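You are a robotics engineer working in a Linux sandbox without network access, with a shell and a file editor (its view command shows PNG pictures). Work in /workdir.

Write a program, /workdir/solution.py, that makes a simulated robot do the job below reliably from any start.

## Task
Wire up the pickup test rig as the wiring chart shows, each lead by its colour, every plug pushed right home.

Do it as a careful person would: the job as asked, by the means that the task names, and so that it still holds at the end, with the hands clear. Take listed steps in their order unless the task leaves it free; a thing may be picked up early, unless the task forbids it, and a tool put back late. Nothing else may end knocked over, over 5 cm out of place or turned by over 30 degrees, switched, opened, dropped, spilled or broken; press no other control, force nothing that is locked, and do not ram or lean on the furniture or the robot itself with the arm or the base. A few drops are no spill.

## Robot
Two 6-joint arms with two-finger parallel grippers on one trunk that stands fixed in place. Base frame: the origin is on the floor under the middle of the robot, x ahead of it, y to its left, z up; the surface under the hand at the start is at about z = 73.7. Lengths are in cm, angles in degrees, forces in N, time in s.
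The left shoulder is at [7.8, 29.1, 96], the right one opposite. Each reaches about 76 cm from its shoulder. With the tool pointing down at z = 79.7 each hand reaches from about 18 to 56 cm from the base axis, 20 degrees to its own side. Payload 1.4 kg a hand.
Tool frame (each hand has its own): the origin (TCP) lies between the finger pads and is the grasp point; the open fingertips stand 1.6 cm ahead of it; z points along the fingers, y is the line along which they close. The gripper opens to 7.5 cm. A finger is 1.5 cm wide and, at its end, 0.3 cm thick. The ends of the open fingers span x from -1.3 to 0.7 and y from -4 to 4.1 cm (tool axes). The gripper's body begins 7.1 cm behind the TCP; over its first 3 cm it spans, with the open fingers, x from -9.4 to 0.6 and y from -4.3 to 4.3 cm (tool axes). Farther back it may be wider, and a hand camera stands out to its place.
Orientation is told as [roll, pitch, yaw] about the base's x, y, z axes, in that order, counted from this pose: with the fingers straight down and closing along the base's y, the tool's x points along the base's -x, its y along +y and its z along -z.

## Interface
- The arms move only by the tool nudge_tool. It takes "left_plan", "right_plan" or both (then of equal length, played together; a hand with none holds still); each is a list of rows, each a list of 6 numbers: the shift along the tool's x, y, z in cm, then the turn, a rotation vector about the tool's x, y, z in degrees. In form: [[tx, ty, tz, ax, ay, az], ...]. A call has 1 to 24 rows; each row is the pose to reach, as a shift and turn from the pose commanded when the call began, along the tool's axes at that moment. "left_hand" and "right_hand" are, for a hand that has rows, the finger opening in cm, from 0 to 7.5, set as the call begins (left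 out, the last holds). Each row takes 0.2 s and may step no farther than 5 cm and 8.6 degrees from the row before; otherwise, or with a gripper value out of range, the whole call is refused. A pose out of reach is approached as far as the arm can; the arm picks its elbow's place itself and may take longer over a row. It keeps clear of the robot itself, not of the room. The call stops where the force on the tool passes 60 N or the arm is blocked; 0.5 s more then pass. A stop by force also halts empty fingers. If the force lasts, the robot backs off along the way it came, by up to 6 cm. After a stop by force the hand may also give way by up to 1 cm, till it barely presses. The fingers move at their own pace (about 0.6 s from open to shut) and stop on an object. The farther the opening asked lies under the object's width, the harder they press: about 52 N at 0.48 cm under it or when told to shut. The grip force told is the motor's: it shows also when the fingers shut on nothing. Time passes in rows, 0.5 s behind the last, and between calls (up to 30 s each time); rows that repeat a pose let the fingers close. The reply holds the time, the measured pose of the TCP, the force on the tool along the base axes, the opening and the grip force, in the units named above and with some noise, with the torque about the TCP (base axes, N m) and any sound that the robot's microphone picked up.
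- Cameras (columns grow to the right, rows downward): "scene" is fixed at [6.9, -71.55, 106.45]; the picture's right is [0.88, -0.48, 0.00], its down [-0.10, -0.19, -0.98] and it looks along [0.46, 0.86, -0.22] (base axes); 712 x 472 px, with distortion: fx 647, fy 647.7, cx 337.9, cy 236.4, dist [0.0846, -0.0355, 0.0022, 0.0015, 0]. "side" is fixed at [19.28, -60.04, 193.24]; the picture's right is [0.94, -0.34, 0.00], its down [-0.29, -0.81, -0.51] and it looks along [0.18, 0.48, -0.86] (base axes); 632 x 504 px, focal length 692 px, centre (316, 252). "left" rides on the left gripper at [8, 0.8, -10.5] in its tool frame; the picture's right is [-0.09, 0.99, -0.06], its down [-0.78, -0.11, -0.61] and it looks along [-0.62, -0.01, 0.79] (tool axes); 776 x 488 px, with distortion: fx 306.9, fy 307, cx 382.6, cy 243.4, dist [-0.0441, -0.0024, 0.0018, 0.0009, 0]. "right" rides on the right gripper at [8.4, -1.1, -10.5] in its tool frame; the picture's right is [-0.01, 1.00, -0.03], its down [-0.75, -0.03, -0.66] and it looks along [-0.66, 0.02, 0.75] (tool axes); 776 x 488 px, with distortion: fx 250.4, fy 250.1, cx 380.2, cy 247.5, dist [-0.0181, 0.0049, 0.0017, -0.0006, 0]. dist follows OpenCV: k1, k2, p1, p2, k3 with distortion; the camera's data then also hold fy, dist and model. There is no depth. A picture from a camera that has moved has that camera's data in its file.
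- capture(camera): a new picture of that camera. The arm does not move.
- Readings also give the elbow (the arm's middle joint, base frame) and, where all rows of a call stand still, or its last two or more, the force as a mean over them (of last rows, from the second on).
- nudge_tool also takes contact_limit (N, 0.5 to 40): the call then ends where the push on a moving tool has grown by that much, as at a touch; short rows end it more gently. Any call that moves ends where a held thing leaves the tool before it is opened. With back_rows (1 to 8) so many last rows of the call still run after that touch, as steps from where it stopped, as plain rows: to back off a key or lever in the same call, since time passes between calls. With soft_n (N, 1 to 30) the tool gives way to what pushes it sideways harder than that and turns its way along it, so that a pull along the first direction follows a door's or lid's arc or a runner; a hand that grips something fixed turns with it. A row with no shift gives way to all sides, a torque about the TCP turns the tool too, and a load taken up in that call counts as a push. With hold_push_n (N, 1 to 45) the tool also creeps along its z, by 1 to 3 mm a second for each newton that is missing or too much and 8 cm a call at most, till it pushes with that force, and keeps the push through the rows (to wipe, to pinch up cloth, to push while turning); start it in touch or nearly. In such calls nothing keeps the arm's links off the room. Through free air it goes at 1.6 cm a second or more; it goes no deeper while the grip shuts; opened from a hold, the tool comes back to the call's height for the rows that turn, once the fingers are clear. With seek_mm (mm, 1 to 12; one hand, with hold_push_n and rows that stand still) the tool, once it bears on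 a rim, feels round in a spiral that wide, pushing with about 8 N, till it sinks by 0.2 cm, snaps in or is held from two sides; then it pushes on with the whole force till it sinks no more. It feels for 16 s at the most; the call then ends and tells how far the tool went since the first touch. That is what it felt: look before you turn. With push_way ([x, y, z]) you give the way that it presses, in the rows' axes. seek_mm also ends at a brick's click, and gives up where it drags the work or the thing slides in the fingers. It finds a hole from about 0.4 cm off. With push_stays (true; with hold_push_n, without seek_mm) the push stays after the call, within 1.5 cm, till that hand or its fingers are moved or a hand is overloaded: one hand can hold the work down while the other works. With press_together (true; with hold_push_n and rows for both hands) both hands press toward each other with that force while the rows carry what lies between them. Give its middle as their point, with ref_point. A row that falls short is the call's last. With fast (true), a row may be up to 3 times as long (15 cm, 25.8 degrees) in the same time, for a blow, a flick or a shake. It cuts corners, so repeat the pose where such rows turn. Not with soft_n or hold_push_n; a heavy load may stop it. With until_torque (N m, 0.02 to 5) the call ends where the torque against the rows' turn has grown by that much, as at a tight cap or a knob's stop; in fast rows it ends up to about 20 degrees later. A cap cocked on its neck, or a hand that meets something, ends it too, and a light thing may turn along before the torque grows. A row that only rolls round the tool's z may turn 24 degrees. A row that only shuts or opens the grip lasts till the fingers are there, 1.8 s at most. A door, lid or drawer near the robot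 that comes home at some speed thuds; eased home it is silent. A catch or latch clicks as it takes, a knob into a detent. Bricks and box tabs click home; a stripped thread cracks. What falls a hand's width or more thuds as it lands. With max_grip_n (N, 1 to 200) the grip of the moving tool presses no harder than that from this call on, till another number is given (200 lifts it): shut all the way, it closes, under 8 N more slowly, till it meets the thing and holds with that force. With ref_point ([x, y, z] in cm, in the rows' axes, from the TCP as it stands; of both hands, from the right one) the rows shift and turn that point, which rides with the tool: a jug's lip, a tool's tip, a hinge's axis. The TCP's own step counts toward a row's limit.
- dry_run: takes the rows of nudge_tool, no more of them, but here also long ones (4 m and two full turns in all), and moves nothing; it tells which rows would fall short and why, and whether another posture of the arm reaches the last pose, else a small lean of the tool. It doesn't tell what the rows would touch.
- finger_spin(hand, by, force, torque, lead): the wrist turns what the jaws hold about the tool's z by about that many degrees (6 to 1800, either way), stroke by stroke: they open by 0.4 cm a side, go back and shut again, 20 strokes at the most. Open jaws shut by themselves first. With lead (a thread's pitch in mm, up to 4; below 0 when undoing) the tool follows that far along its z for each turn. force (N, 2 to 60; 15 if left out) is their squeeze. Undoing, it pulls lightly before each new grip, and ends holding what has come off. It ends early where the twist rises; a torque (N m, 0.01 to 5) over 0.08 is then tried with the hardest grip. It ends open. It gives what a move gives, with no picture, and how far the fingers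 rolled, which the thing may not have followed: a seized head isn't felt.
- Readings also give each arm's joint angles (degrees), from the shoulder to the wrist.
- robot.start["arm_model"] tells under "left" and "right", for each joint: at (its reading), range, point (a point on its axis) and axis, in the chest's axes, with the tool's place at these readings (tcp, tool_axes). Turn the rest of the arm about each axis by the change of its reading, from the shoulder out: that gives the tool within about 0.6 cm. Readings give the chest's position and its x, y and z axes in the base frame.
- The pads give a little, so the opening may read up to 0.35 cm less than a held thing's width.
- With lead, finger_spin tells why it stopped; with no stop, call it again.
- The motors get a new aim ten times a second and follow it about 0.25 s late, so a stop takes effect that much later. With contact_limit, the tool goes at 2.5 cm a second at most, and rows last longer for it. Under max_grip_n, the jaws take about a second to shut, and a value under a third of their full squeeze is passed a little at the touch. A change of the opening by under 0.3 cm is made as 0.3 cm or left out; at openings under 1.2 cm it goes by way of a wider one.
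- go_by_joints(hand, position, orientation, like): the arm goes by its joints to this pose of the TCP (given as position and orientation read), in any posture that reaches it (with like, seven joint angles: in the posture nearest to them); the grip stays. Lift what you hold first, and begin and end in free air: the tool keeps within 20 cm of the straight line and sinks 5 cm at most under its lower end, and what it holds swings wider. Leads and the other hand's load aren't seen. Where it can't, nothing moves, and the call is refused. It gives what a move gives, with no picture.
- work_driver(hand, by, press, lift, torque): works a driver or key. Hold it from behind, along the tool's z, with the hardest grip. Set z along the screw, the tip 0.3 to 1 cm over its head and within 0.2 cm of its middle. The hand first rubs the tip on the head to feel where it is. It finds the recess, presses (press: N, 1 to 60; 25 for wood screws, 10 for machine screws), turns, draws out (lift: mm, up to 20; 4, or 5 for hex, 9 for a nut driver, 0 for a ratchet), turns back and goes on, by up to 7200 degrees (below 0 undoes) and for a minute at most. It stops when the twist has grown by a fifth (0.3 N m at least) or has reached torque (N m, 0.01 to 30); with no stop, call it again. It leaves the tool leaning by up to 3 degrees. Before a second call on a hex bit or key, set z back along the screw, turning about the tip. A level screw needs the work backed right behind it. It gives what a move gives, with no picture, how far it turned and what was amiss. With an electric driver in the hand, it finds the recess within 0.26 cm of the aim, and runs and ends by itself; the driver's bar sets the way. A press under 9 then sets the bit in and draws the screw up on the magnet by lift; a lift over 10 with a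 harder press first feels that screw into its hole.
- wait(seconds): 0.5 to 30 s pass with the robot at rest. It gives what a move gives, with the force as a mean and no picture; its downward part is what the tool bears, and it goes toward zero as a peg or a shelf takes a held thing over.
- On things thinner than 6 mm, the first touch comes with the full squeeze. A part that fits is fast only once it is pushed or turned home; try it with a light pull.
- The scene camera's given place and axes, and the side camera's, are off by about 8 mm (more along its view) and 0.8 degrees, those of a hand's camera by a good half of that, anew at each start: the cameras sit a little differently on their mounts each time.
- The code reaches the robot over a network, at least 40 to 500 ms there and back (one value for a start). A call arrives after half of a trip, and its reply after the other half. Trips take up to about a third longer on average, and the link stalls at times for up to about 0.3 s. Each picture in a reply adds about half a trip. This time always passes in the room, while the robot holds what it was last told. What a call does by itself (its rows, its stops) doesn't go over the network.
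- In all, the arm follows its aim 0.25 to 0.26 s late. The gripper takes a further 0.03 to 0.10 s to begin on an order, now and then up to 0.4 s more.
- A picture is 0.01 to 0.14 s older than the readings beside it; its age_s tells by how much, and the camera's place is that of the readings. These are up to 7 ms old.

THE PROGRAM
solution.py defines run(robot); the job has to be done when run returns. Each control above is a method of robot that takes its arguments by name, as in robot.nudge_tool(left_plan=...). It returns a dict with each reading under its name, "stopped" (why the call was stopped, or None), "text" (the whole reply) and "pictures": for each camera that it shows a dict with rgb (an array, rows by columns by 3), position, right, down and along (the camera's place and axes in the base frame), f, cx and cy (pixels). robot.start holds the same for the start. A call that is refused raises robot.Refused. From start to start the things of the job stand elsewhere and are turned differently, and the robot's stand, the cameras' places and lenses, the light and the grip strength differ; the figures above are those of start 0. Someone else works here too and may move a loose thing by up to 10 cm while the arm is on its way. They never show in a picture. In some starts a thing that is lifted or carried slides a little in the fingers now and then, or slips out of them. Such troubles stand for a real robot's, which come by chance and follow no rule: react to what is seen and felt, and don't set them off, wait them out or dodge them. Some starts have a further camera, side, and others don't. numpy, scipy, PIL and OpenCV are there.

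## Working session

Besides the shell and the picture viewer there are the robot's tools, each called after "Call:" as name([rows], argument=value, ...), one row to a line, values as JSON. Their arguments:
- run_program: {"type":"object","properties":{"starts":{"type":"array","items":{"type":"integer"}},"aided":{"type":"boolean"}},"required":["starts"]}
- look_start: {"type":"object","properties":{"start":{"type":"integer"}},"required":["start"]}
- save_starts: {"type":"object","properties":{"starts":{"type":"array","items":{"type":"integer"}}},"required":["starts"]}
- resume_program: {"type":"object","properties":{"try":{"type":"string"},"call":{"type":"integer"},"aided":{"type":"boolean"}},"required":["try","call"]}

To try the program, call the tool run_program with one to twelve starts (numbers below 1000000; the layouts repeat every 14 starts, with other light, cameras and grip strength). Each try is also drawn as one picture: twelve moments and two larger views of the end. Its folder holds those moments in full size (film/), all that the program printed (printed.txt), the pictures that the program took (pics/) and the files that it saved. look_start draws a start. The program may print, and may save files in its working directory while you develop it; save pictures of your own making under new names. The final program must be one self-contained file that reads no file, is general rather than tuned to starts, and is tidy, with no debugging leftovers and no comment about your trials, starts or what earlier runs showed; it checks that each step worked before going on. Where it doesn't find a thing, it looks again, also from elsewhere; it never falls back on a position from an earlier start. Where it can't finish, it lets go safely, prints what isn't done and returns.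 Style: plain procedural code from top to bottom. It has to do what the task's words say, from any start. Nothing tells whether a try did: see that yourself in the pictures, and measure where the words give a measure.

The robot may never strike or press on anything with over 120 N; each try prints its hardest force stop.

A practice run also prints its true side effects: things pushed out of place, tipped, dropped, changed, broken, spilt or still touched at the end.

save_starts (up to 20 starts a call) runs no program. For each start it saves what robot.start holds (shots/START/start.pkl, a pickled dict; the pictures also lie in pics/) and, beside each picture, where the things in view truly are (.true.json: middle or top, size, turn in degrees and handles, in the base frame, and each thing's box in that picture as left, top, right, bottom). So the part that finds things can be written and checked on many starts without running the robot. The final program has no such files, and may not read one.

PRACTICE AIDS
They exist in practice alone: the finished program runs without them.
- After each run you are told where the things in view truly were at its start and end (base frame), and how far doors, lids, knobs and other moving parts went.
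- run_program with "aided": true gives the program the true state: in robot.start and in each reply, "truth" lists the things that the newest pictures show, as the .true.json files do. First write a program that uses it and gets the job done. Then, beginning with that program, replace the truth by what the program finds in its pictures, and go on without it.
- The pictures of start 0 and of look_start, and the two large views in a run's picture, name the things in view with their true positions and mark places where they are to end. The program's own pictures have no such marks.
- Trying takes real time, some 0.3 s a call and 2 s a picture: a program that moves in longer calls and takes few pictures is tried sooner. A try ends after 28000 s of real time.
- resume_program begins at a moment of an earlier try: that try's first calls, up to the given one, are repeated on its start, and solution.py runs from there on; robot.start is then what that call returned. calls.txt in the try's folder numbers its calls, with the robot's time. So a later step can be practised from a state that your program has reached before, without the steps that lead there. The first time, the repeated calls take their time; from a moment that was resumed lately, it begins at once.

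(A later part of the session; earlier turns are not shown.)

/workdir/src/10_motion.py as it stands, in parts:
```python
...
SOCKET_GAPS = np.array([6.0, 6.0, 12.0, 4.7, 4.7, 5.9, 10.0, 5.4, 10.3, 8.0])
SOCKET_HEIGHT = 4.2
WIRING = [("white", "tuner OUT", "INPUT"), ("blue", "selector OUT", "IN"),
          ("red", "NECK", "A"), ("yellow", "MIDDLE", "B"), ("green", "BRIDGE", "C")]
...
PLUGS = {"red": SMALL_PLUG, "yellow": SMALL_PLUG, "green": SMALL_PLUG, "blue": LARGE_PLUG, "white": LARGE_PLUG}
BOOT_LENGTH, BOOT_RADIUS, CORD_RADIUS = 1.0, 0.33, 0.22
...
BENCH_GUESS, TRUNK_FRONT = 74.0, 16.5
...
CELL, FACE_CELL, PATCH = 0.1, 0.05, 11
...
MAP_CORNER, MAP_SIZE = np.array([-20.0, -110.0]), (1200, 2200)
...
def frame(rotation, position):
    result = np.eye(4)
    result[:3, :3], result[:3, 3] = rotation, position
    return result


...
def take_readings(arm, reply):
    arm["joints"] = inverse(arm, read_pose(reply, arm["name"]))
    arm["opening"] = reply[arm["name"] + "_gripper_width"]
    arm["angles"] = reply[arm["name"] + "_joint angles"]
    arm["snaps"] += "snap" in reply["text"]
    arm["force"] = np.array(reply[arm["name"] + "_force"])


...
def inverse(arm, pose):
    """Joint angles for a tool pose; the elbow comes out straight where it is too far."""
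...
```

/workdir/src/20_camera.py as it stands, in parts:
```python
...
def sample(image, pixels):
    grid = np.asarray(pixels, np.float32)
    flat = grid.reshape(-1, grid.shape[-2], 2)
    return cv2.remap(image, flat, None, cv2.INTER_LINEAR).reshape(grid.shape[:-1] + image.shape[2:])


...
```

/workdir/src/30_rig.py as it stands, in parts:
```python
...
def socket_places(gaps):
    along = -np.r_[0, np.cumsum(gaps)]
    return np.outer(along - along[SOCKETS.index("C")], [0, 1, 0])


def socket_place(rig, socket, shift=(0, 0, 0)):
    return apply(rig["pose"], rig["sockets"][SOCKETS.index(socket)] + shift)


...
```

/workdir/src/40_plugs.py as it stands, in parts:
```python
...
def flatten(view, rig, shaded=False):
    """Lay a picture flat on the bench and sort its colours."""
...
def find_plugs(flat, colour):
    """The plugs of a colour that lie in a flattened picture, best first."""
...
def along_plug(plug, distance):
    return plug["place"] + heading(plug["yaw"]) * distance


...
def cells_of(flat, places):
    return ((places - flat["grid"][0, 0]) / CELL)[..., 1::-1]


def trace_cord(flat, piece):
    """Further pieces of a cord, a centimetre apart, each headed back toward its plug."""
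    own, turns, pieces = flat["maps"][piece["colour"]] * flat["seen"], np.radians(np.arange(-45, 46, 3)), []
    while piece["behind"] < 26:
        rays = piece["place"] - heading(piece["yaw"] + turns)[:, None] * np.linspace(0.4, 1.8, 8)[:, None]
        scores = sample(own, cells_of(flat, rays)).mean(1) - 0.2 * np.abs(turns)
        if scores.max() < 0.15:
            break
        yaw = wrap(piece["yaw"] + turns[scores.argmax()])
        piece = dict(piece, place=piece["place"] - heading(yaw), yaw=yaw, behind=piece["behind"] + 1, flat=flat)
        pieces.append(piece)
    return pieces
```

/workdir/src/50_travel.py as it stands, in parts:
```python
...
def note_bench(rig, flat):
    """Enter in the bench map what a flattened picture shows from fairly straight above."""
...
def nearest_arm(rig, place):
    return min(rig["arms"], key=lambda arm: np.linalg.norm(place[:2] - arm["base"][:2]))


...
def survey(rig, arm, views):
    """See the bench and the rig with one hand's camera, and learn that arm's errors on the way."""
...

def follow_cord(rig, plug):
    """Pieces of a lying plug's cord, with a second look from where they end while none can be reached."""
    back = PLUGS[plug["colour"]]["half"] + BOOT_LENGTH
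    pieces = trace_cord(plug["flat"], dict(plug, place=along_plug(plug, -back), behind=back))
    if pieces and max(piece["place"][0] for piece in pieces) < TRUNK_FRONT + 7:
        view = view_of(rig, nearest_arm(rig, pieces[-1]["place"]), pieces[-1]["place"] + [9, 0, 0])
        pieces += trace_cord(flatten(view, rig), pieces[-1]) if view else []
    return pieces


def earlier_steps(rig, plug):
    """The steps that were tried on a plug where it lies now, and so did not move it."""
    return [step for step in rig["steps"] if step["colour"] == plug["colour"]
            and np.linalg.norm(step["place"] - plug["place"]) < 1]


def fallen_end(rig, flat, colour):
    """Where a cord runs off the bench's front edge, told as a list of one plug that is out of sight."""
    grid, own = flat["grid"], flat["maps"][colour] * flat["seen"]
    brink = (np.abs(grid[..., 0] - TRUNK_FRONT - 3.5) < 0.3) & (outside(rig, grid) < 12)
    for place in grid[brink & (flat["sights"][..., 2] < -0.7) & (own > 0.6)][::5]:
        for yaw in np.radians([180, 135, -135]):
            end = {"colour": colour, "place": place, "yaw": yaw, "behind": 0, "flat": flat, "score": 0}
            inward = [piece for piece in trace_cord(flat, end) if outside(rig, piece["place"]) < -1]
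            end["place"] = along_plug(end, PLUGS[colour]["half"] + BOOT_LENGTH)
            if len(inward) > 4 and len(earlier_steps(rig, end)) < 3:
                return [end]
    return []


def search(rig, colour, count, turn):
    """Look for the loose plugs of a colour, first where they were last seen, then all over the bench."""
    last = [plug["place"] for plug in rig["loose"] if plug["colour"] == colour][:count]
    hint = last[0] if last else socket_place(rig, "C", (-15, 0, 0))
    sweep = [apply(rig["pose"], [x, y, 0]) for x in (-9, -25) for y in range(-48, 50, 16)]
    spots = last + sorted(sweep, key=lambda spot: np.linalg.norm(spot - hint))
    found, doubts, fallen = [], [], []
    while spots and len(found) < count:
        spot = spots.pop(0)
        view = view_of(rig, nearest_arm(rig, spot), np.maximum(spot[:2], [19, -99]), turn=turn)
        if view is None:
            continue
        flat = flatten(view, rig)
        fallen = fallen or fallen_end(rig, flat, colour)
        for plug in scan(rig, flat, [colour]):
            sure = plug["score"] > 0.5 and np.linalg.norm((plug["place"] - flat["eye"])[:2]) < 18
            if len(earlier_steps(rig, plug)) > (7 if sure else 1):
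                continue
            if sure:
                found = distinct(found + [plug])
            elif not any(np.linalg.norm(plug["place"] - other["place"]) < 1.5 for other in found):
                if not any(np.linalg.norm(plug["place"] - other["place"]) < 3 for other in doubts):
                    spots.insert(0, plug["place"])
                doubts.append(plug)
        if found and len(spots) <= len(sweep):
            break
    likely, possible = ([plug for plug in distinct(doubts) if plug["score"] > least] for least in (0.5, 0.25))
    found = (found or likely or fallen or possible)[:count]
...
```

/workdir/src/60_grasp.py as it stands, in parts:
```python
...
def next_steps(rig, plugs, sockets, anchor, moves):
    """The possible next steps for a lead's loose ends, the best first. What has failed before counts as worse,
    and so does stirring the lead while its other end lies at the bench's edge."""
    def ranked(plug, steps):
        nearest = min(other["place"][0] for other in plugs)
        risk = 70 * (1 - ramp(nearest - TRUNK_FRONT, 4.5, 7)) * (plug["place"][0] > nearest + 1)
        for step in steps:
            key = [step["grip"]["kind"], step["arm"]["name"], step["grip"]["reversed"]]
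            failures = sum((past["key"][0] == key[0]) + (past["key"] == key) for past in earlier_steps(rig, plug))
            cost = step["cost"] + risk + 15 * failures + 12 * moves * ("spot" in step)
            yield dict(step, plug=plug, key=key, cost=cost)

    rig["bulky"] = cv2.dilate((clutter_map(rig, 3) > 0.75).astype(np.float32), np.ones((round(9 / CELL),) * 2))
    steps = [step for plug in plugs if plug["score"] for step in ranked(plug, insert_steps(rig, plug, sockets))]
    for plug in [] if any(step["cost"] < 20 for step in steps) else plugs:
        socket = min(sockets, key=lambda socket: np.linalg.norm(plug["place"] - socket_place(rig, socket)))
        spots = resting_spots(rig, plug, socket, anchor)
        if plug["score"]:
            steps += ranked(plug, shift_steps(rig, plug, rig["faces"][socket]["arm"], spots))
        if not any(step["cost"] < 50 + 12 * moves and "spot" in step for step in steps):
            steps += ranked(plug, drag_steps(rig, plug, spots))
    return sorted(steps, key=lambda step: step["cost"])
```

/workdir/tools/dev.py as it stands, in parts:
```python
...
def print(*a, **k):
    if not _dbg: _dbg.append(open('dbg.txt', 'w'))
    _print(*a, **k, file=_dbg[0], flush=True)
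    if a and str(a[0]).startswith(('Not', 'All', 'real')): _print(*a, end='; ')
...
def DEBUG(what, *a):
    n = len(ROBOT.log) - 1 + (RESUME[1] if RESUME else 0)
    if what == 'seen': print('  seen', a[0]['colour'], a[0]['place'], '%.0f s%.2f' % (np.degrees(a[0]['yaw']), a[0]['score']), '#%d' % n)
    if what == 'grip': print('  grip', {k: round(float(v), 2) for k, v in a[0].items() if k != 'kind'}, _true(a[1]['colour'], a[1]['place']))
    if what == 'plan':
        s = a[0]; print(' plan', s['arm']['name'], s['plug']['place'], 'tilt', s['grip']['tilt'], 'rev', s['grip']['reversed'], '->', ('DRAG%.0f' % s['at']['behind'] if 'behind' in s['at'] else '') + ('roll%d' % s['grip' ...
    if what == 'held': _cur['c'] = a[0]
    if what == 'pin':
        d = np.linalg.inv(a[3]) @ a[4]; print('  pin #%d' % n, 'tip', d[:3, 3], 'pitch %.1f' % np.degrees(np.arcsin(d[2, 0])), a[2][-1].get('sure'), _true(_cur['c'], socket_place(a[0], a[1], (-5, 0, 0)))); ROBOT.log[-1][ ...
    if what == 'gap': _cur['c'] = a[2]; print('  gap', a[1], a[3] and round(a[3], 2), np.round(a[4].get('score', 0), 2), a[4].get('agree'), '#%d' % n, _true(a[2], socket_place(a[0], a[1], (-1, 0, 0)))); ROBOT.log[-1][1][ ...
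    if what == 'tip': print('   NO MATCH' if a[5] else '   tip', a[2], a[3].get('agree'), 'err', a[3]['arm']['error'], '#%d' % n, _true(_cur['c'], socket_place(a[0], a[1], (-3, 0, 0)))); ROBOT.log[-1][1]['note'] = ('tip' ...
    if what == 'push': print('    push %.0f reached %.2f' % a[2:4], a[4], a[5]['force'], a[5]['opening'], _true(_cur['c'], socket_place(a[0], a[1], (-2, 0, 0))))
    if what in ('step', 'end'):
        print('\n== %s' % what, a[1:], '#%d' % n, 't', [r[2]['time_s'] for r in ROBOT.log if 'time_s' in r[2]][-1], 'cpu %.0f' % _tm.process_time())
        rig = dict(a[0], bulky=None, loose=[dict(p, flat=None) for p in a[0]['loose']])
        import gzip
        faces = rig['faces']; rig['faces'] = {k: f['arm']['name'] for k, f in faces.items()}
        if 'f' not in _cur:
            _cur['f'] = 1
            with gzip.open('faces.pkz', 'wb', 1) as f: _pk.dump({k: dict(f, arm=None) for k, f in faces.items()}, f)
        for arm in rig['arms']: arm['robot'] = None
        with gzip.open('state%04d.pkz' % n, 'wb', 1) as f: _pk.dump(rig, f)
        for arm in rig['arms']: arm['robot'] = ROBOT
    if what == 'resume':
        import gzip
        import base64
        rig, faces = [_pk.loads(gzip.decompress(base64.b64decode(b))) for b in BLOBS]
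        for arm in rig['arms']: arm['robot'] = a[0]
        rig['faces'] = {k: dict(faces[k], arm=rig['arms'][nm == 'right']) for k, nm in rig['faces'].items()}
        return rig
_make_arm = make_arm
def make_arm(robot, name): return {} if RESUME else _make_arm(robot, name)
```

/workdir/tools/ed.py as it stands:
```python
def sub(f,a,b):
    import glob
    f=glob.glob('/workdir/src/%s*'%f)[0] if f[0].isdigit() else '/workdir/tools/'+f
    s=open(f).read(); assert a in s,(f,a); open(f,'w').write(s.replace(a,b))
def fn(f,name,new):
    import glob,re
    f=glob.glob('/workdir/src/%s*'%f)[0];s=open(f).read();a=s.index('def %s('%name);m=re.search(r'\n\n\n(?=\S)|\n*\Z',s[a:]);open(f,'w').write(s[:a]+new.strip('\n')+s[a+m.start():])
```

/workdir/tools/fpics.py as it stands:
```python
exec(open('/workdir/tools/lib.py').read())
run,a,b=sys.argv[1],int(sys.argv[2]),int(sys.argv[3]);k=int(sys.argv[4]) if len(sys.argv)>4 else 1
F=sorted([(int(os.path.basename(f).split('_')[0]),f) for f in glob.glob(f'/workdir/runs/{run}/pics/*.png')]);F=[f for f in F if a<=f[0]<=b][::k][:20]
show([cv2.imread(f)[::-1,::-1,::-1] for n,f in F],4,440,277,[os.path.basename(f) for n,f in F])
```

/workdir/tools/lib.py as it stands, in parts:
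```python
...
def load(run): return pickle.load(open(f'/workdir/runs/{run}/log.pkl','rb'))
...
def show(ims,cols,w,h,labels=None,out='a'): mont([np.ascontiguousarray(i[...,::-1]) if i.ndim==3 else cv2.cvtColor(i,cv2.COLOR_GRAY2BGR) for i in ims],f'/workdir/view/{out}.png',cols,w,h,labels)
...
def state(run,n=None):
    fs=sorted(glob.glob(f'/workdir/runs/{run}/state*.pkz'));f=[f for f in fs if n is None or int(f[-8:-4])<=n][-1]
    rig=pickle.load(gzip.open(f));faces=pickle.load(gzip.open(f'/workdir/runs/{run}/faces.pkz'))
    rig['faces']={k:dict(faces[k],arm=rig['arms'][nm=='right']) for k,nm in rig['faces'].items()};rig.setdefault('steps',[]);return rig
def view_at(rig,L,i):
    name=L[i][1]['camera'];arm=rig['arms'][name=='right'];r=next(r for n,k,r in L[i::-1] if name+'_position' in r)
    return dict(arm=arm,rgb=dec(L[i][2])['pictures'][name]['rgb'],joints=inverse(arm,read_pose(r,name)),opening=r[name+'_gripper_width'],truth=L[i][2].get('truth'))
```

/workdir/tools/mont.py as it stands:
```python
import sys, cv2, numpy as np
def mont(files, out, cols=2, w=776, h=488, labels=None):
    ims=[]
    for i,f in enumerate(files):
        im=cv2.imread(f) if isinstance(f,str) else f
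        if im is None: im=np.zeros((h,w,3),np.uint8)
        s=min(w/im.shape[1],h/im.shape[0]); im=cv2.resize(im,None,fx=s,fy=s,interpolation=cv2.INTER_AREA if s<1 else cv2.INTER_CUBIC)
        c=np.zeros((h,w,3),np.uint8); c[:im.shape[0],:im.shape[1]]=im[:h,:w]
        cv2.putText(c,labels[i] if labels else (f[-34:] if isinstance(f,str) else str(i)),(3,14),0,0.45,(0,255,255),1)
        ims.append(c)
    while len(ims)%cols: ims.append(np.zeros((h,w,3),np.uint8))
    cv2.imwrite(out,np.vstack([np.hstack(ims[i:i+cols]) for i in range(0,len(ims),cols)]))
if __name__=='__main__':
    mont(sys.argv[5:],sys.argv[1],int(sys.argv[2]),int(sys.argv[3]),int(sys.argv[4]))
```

View /workdir/view/a.png

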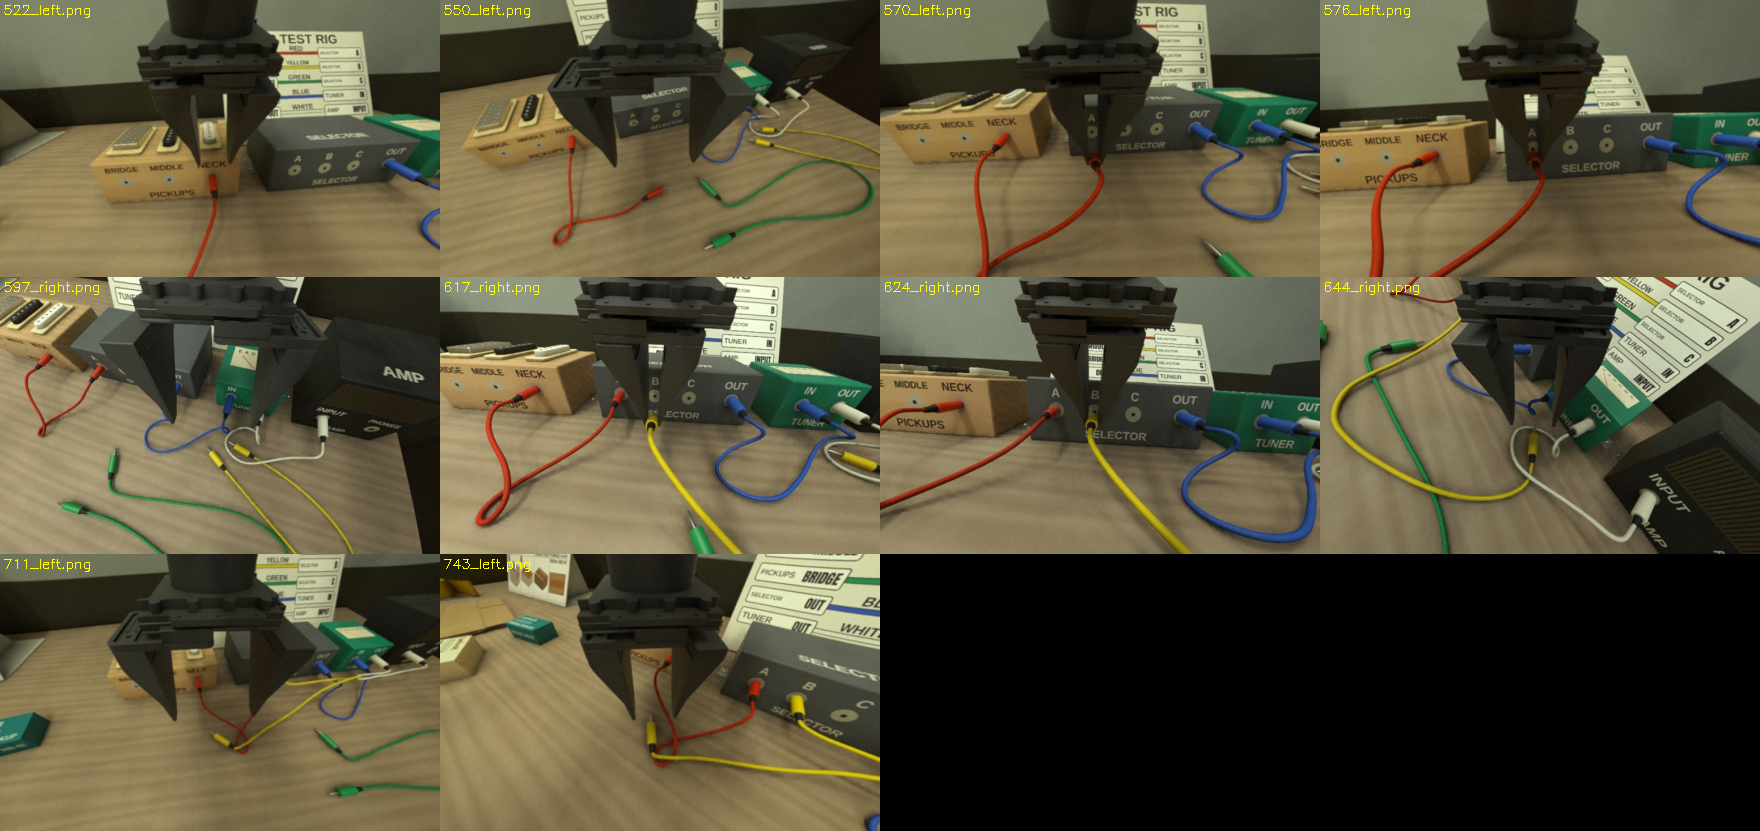

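```bash
cd /workdir && awk '$2>990 && $2<1000 || $2>1700&&$2<1705' runs/029_start104/calls.txt | sed -n '1p;$p'; python3 tools/fpics.py 029_start104 720 1120 5
```

```text
653 990.4 s nudge_tool
1135 1703.3 s dry_run
```

View /workdir/view/a.png

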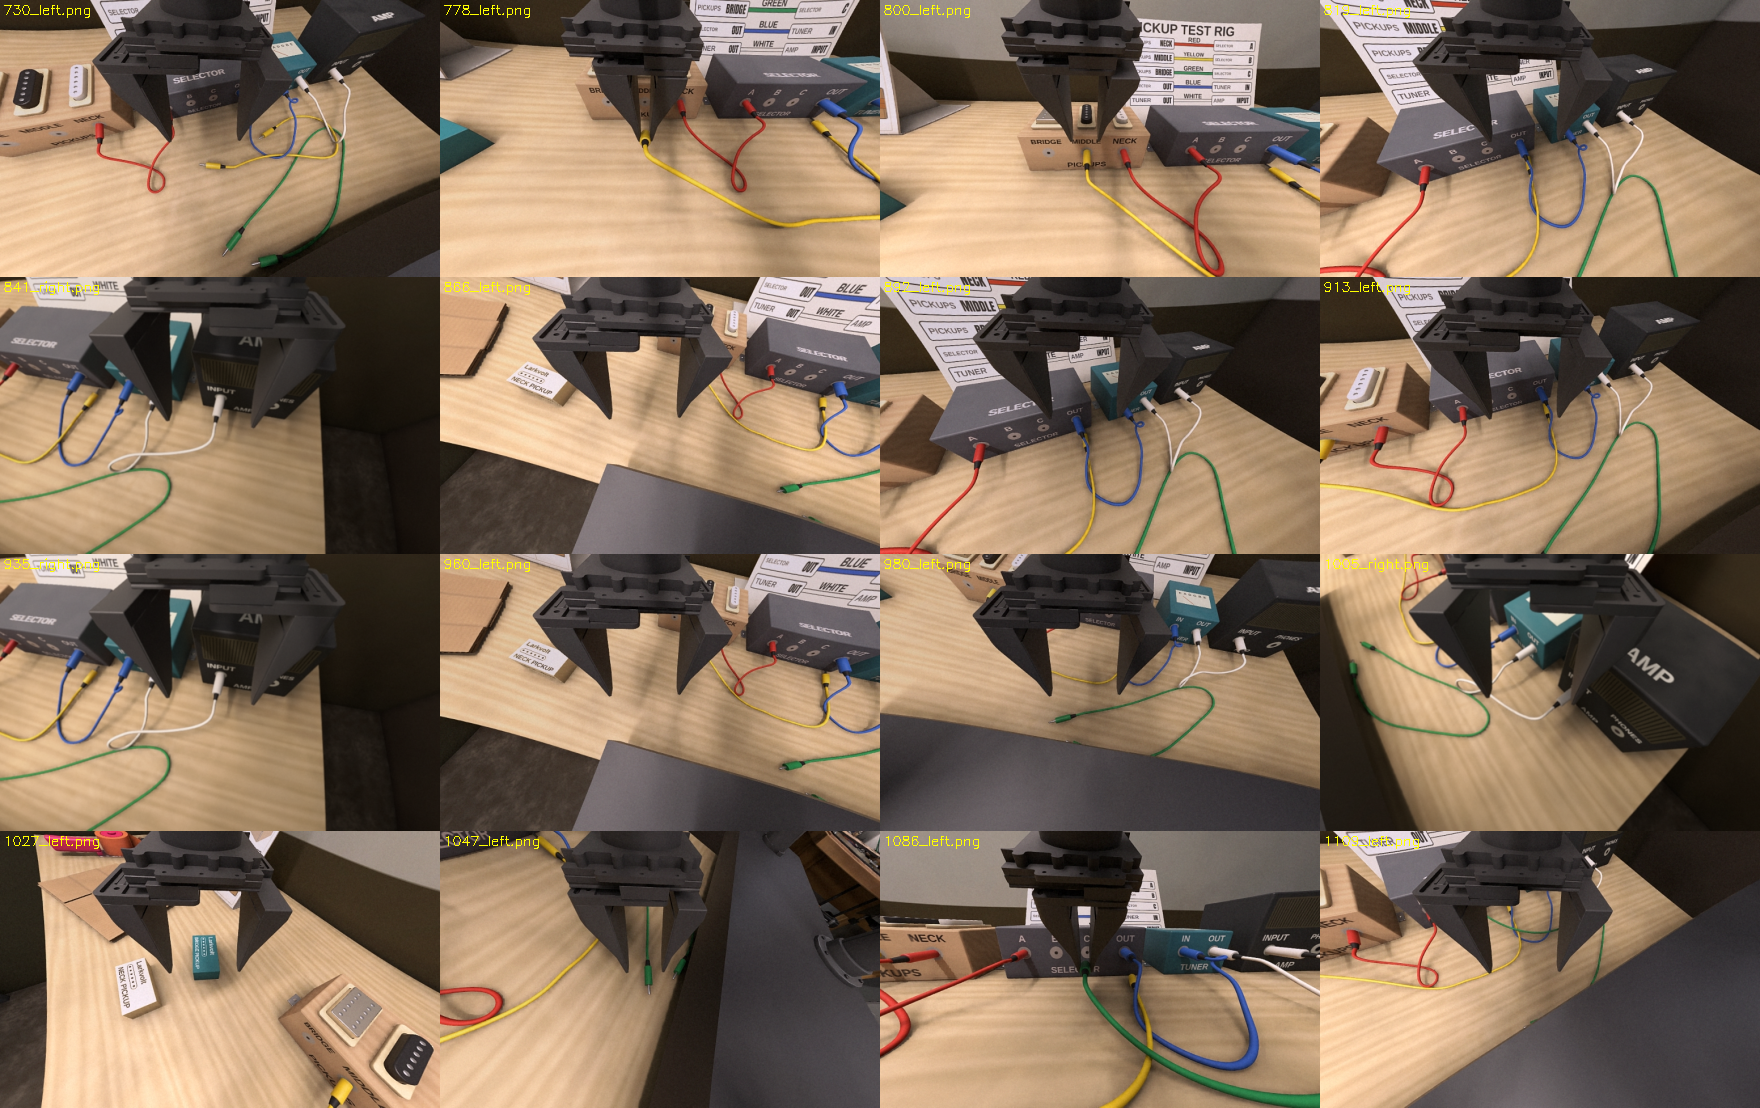

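Call:
save_starts(starts=[103,104])

```text
shots/103: start.pkl, pics/000_scene.true.json, pics/000_right.true.json, pics/000_left.true.json, pics/000_side.true.json
shots/104: start.pkl, pics/000_scene.true.json, pics/000_right.true.json, pics/000_left.true.json, pics/000_side.true.json
```

```bash
cd /workdir && cat >> tools/lib.py <<'E'
import json
def fpics(run): return sorted((int(os.path.basename(f).split('_')[0]),f) for f in glob.glob(f'/workdir/runs/{run}/pics/*.png') if not os.path.basename(f).startswith('000'))
def fview(rig,f,opening=7.49):
    arm=rig['arms']['right' in os.path.basename(f)];j=json.load(open(f[:-3]+'json'))
    cam=frame(Rotation.from_matrix(np.array([j['right'],j['down'],j['along']]).T).as_matrix(),j['position'])
    return dict(arm=arm,rgb=cv2.imread(f)[...,::-1].copy(),joints=inverse(arm,cam@np.linalg.inv(arm['given_mount'])),opening=opening)
E
cat > tools/rebuild.py <<'E'
exec(open('/workdir/tools/lib.py').read())
run,call=sys.argv[1],int(sys.argv[2])
class F: start=pickle.load(open('/workdir/shots/%s/start.pkl'%run.split('start')[1],'rb'))
left,right=make_arm(F,'left'),make_arm(F,'right');left['other'],right['other']=right,left
guess = np.array([50, 0, BENCH_GUESS + SOCKET_HEIGHT])
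rig = {"arms": [left, right], "pose": frame(np.eye(3), guess), "yaw": 0.0, "bench": BENCH_GUESS,"sockets": socket_places(SOCKET_GAPS), "fit": np.r_[guess, np.zeros(12)],"clutter": np.full(MAP_SIZE, 0.1, np.float32),"faces": {}, "loose": [], "steps": [], "plugged": {}, "gaps": {}, "home": set()}
P=fpics(run);it=iter(P)
def travel(rig,arm,pose,opening=None): arm['opening']=min(opening,7.49);return True
def look(arm):
    v=fview(rig,next(it)[1],arm['opening']);assert v['arm'] is arm;return v
views=[];assert all(survey(rig,a,views) for a in rig['arms'])
for c,*ends in WIRING:
    for s in ends:
        if c in sys.argv[3:] or s in sys.argv[3:]: rig['plugged'][s]=c;rig['home'].add(s)
for a in rig['arms']: a['robot']=None;a['adrift']=True
rig['rebuilt']=True
faces=rig['faces'];rig['faces']={k:f['arm']['name'] for k,f in faces.items()}
pickle.dump({k:dict(f,arm=None) for k,f in faces.items()},g:=gzip.open(f'/workdir/runs/{run}/faces.pkz','wb',1));g.close()
pickle.dump(rig,g:=gzip.open(f'/workdir/runs/{run}/state%04d.pkz'%call,'wb',1));g.close()
E
python3 - <<'E'
exec(open('/workdir/tools/ed.py').read())
sub('dev.py',"""        for arm in rig['arms']: arm['robot'] = a[0]
""","""        for arm in rig['arms']: arm['robot'] = a[0]
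        if rig.pop('rebuilt', 0):
            for arm in rig['arms']: take_readings(arm, a[0].start); arm['aim'] = arm['joints']
""")
E
export OMP_NUM_THREADS=1; python3 tools/rebuild.py 029_start103 590 white blue red | tail -c 150 & python3 tools/rebuild.py 029_start104 800 white blue red MIDDLE | tail -c 150; wait; ls runs/029_start103/pics | grep png | awk -F_ '$1>576&&$1<650' | tr '\n' ' ';  ls runs/029_start104/pics | grep png | awk -F_ '$1>640&&$1<720' | tr '\n' ' '
cat > /tmp/t.py <<'E'
exec(open('/workdir/tools/lib.py').read())
rig=state('029_start104');ims=[];lab=[]
for n,f in fpics('029_start104'):
    if 800<n<895:
        flat=flatten(fview(rig,f),rig);print(n,flat['eye'].round(),[(p['place'][:2].round(1),round(float(p['score']),2)) for p in find_plugs(flat,'yellow')])
E
python3 /tmp/t.py
```

```text
ew 7 0.28  view 6 0.25rig look right 8 0.07285592626088164 [45.04  7.53 79.08 -0.88]
  view 6 0.15  view 6 0.33  view 8 0.33  view 7 0.32  view 5 0.317 -7.45 79.04 -4.31]
  view 4 0.17  view 6 0.18  view 4 0.36  view 9 3.67  view 9 0.34  view 8 0.36  view 8 0.3  view 8 0.22  view 7 0.24  view 5 0.35578_left.png 592_left.png 597_right.png 601_right.png 615_right.png 617_right.png 620_right.png 622_right.png 624_right.png 637_right.png 640_right.png 644_right.png 641_left.png 661_left.png 665_left.png 679_left.png 681_left.png 684_left.png 686_left.png 688_left.png 701_left.png 706_right.png 712_left.png 805 [ 33.  -6. 100.] [(array([41.8,  1.2]), 0.82)]
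810 [28.  4. 86.] []
813 [30.  5. 99.] []
816 [ 29.  10. 101.] [(array([41.9,  1. ]), 0.33)]
819 [30.  5. 99.] []
824 [ 29. -12. 100.] [(array([41.7,  1.1]), 0.6)]
830 [ 17.   9. 102.] []
833 [ 33.  24. 102.] [(array([41.7,  0.9]), 0.9)]
838 [ 18. -11. 101.] [(array([41.4,  0.8]), 0.86)]
841 [ 33. -26. 101.] [(array([41.6,  1.1]), 0.69)]
846 [ 17.  24. 102.] []
851 [ 17. -26. 101.] []
856 [ 33.  39. 102.] []
861 [ 32. -41. 101.] []
866 [ 18.  39. 102.] []
871 [ 16. -40. 101.] []
877 [ 29.  53. 101.] []
880 [ 19.  54. 102.] []
884 [28.  3. 86.] [(array([42.3,  0.7]), 0.41)]
892 [30.  5. 99.] []
```

```bash
cd /workdir && cat > tools/mkplans.py <<'E'
exec(open('/workdir/tools/lib.py').read())
import re
D=[]
for run in sorted(os.path.basename(r) for k in sys.argv[1:] for r in glob.glob(f'/workdir/runs/{k}_*')):
    L=load(run);txt=open(f'/workdir/runs/{run}/dbg.txt').read()
    for blk in txt.split('\n== ')[1:]:
        m=re.match(r"step \('(\w+)', (\d+)\) #(\d+)",blk);g=re.search(r' plan \w+ \[(.*?)\]',blk)
        if not m or not g or m[1]=='white' or int(m[2])>7: continue
        if run[-2:]+m[1] in ('28blue','38red'): continue
        pl=np.array(g[1].split(),float);s=re.search(r'seen \w+ \['+re.escape(g[1])+r'\] (\S+) s\S+ #(\d+)',blk)
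        if not s: continue
        rig=pickle.load(gzip.open(f'/workdir/runs/{run}/state%04d.pkz'%int(m[3])));rig['clutter']=None
        i=int(s[2]);h=re.search(r'plan.*?seen \w+ \[(.*?)\] (\S+) s\S+ #(\d+)',blk,re.S)
        D.append(dict(run=run,i=i,rig=rig,view=view_at(rig,L,i),plug=dict(colour=m[1],place=pl,yaw=np.radians(float(s[1])),score=1),hover=view_at(rig,L,int(h[3])) if h else None))
pickle.dump(D,open('/tmp/plans.pkl','wb'));print(len(D))
E
export OMP_NUM_THREADS=1; python3 tools/mkplans.py 025 026 027
cat > /tmp/t.py <<'E'
exec(open('/workdir/tools/lib.py').read())
D=pickle.load(open('/tmp/plans.pkl','rb'));ims=[];lab=[];tot=0
for run,ns in (('029_start103',(597,640)),('029_start104',(701,706))):
    rig=state(run);rig['plugged'].pop('MIDDLE',0)
    for n,f in fpics(run):
        if n in ns:
            v=fview(rig,f);D=[dict(run=run,i=n,rig=rig,view=v,plug=p) for p in find_plugs(flatten(v,rig),'yellow')]+D
for d in D:
    rig,p=d['rig'],d['plug'];done=[(c,e) for c,*e in WIRING if all(s in rig['plugged'] for s in e)]
    near=[c for c,e in done if sum(np.linalg.norm(p['place']-socket_place(rig,s,(-4,0,0))) for s in e)<np.linalg.norm(socket_place(rig,e[0])-socket_place(rig,e[1]))+20]
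    if not near: continue
    tot+=1
    flat=flatten(d['view'],rig);back=PLUGS[p['colour']]['half']+1
    pcs=trace_cord(flat,dict(p,place=along_plug(p,-back),behind=back))
    pts=np.array([p['place']]+[q['place'] for q in pcs]);fine=np.linspace(pts[:-1],pts[1:],10,axis=1)
    over={c:sample(flat['maps'][c]*flat['seen'],cells_of(flat,fine)).max(1) if pcs else np.zeros(1) for c in near}
    if max(o.max() for o in over.values())>.3 or len(pcs)<10:
        im=flat['rgb'].copy();im[~flat['seen']]//=2
        for q in pts: cv2.circle(im,tuple(cells_of(flat,q).round().astype(int).tolist()),1,(255,0,255),-1)
        c=cells_of(flat,along_plug(p,-4));ims.append(cv2.getRectSubPix(im,(240,240),tuple(map(float,c)))[::-1,::-1])
        lab.append('%s #%d '%(d['run'][9:],d['i'])+' '.join('%s%.1f@%d'%(c[0],o.max(),o.argmax()) for c,o in over.items()))
print(tot,len(ims));show(ims[:35],7,240,240,lab[:35])
E
python3 /tmp/t.py
```

```text
348
99 32
```

View /workdir/view/a.png

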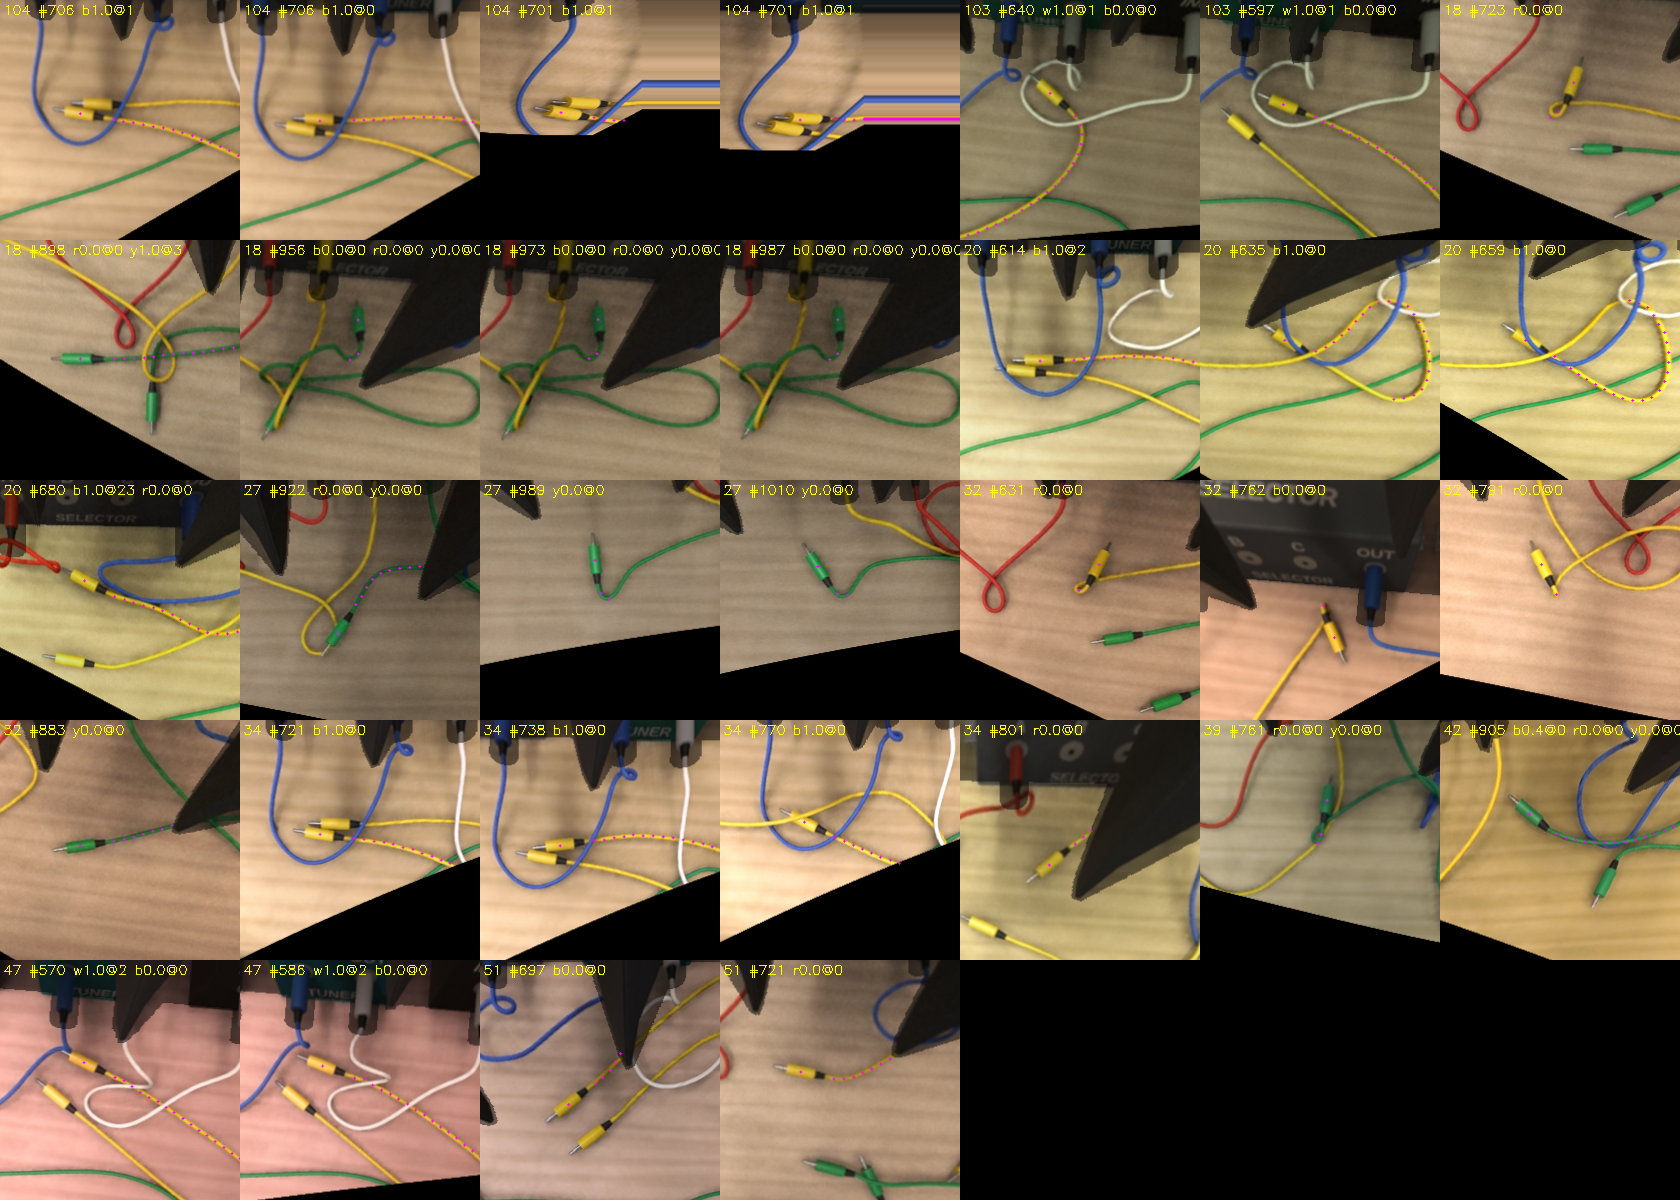

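```bash
cd /workdir && cat > /tmp/e.py <<'E'
exec(open('/workdir/tools/ed.py').read())
sub('40','np.radians(np.arange(-45, 46, 3)), []','np.radians(np.arange(-150, 151, 3)), []')
fn('50','follow_cord','''
def follow_cord(rig, plug):
    """Pieces of a lying plug's cord, with a second look where they soon end or none of them can be reached."""
    if "cord" not in plug:
        back = PLUGS[plug["colour"]]["half"] + BOOT_LENGTH
        pieces = [dict(plug, place=along_plug(plug, -back), behind=back)]
        pieces += trace_cord(plug["flat"], pieces[0])
        if len(pieces) < 10 or max(piece["place"][0] for piece in pieces) < TRUNK_FRONT + 7:
            spot = np.maximum(along_plug(pieces[-1], -3)[:2], [TRUNK_FRONT + 10, -np.inf])
            view = view_of(rig, nearest_arm(rig, spot), spot)
            pieces += trace_cord(flatten(view, rig), pieces[-1]) if view else []
        plug["cord"] = pieces[1:]
    return plug["cord"]


def pinned_length(rig, plug):
    """How much of a lead's end is better drawn out than lifted: what lies beneath a fitted plug,
    and what passes under a lead that hangs far from its sockets, since lifting that would link the two."""
    def distance(place, socket):
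        return np.linalg.norm((place - socket_place(rig, socket, (-3, 0, 0)))[:2])

    length = 4.0 * any(distance(plug["place"], socket) < 3 for socket in rig["plugged"])
    ends = [socket_place(rig, socket) for colour, *row in WIRING if colour == plug["colour"] for socket in row]
    for colour in {colour for socket, colour in rig["plugged"].items()
                   if distance(plug["place"], socket) < 20 and min(distance(end, socket) for end in ends) > 23}:
        over = [piece["behind"] for piece in follow_cord(rig, plug)[:12] if lies_under(piece, colour)]
        length = max([length, *np.add(over, 2.5)])
    return length
''')
s=open('/workdir/src/40_plugs.py').read()+'''

def lies_under(piece, colour):
    """Whether a lead of another colour crosses over a piece of cord, or over the plug that it leaves."""
    flat, ahead = piece["flat"], piece["behind"] if piece["behind"] < 4 else 1.0
    places = along_plug(piece, np.arange(0, ahead, CELL)[None, :, None])
    return sample(flat["maps"][colour] * flat["seen"], cells_of(flat, places)).max() > 0.6
''';open('/workdir/src/40_plugs.py','w').write(s)
sub('50','''            sure = plug["score"] > 0.5 and np.linalg.norm((plug["place"] - flat["eye"])[:2]) < 18
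            if len(earlier_steps(rig, plug)) > (7 if sure else 1):
                continue
            if sure:
''','''            if len(earlier_steps(rig, plug)) > (7 if plug["score"] > 0.5 else 1):
                continue
            if plug["score"] > 0.5 and np.linalg.norm((plug["place"] - flat["eye"])[:2]) < 18:
''')
sub('50','np.maximum(spot[:2], [19, -99])','np.maximum(spot[:2], [TRUNK_FRONT + 2.5, -np.inf])')
sub('60','''    """The possible next steps for a lead's loose ends, the best first. What has failed before counts as worse,
    and so does stirring the lead while its other end lies at the bench's edge."""''','''    """The possible next steps for a lead's loose ends, the best first. What has failed before counts as worse,
    and so do lifting a pinned end and stirring the lead while its other end lies at the bench's edge."""''')
sub('60','''        for step in steps:
            key =''','''        pinned = pinned_length(rig, plug)
        for step in steps:
            key =''')
sub('60','''            yield dict(step, plug=plug, key=key, cost=cost)''','''            cost += 100 * (step["at"].get("behind", 0) < pinned)
            yield dict(step, plug=plug, key=key, cost=cost)''')
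sub('60','''        pinned = pinned_length(rig, plug)
''','''        pinned = pinned_length(rig, plug)
        if pinned: print("NOTE pinned %.0f" % pinned)  #D
''')
sub('dev.py',"[dict(p, flat=None) for","[dict(p, flat=None, cord=None) for")
E
python3 /tmp/e.py; cat > /tmp/t.py <<'E'
exec(open('/workdir/tools/lib.py').read())
D=pickle.load(open('/tmp/plans.pkl','rb'));ims=[];lab=[];N=[]
def view_of(*a,**k): N.append(1)
for run,ns in (('029_start103',(597,640)),('029_start104',(706,805,833))):
    rig=state(run)
    for n,f in fpics(run):
        if n in ns:
            v=fview(rig,f);D=[dict(run=run,i=n,rig=rig,view=v,plug=p) for p in find_plugs(flatten(v,rig),'yellow')]+D
for d in D:
    rig=d['rig'];flat=flatten(d['view'],rig);p=dict(d['plug'],flat=flat);k=pinned_length(rig,p)
    if k:
        rig['clutter']=np.full(MAP_SIZE,.1,np.float32);note_bench(rig,flat)
        ends=next(e for c,*e in WIRING if c==p['colour'])
        if d['i']==640: rig['plugged']['B']='yellow'
        _p=print;print=lambda *a:0
        st=next_steps(rig,[p],[e for e in ends if e not in rig['plugged']],next((e for e in ends if e in rig['plugged']),None),0);print=_p
        if d['i']==640: del rig['plugged']['B']
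        s=st[0];print(d['run'],d['i'],p['colour'],p['place'][:2].round(),round(k,1),s['key'],round(s['cost']),s['at'].get('behind'),s['at']['place'][:2].round(),'->',s['spot']['place'][:2].round(),s['spot'].get('rest',np.zeros(2))[:2].round());rig['clutter']=None
    if (d['run'][-2:],d['i']) in (('18',723),('18',956),('27',989),('32',631),('32',762),('32',791),('39',761),('20',635),('04',805),('04',833),('03',640),('18',898)):
        pcs=follow_cord(rig,p);im=flat['rgb'].copy();im[~flat['seen']]//=2
        for q in pcs: cv2.circle(im,tuple(cells_of(flat,q['place']).round().astype(int).tolist()),2,(255,0,255),-1)
        ims.append(cv2.getRectSubPix(im,(240,240),tuple(map(float,cells_of(flat,along_plug(p,-4)))))[::-1,::-1]);lab.append('%s #%d '%(d['run'][9:],d['i']))
print(len(N));show(ims,6,240,240,lab)
E
OMP_NUM_THREADS=1 python3 /tmp/t.py
```

```text
029_start104 833 yellow [42.  1.] 4.0 ['drag', 'left', 0] 65 4.4 [37.  2.] -> [32. 15.] [35. 12.]
029_start104 805 yellow [42.  1.] 4.0 ['drag', 'left', 0] 64 4.4 [37.  2.] -> [32. 15.] [35. 12.]
029_start103 640 yellow [ 43. -26.] 6.9 ['drag', 'right', 0] 82 10.4 [ 35. -28.] -> [ 31. -11.] [ 38. -18.]
029_start103 640 yellow [52.  1.] 4.0 ['drag', 'left', 0] 71 10.4 [43. -2.] -> [29.  3.] [40.  3.]
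029_start103 597 yellow [ 42. -27.] 6.9 ['drag', 'right', 0] 74 8.4 [ 39. -34.] -> [32. -8.] [ 36. -15.]Traceback (most recent call last):
  File "/tmp/t.py", line 16, in <module>
    st=next_steps(rig,[p],[e for e in ends if e not in rig['plugged']],next((e for e in ends if e in rig['plugged']),None),0);print=_p
  File "/workdir/src/60_grasp.py", line 273, in next_steps
    steps = [step for plug in plugs if plug["score"] for step in ranked(plug, insert_steps(rig, plug, sockets))]
                                                                 ~~~~~~^^^^^^^^^^^^^^^^^^^^^^^^^^^^^^^^^^^^^^^^
  File "/workdir/src/60_grasp.py", line 265, in ranked
    for step in steps:
                ^^^^^
  File "/workdir/src/60_grasp.py", line 213, in insert_steps
    arm = rig["faces"][socket]["arm"]
          ~~~~~~~~~~~~~~~~~~~~^^^^^^^
TypeError: string indices must be integers, not 'str'
```

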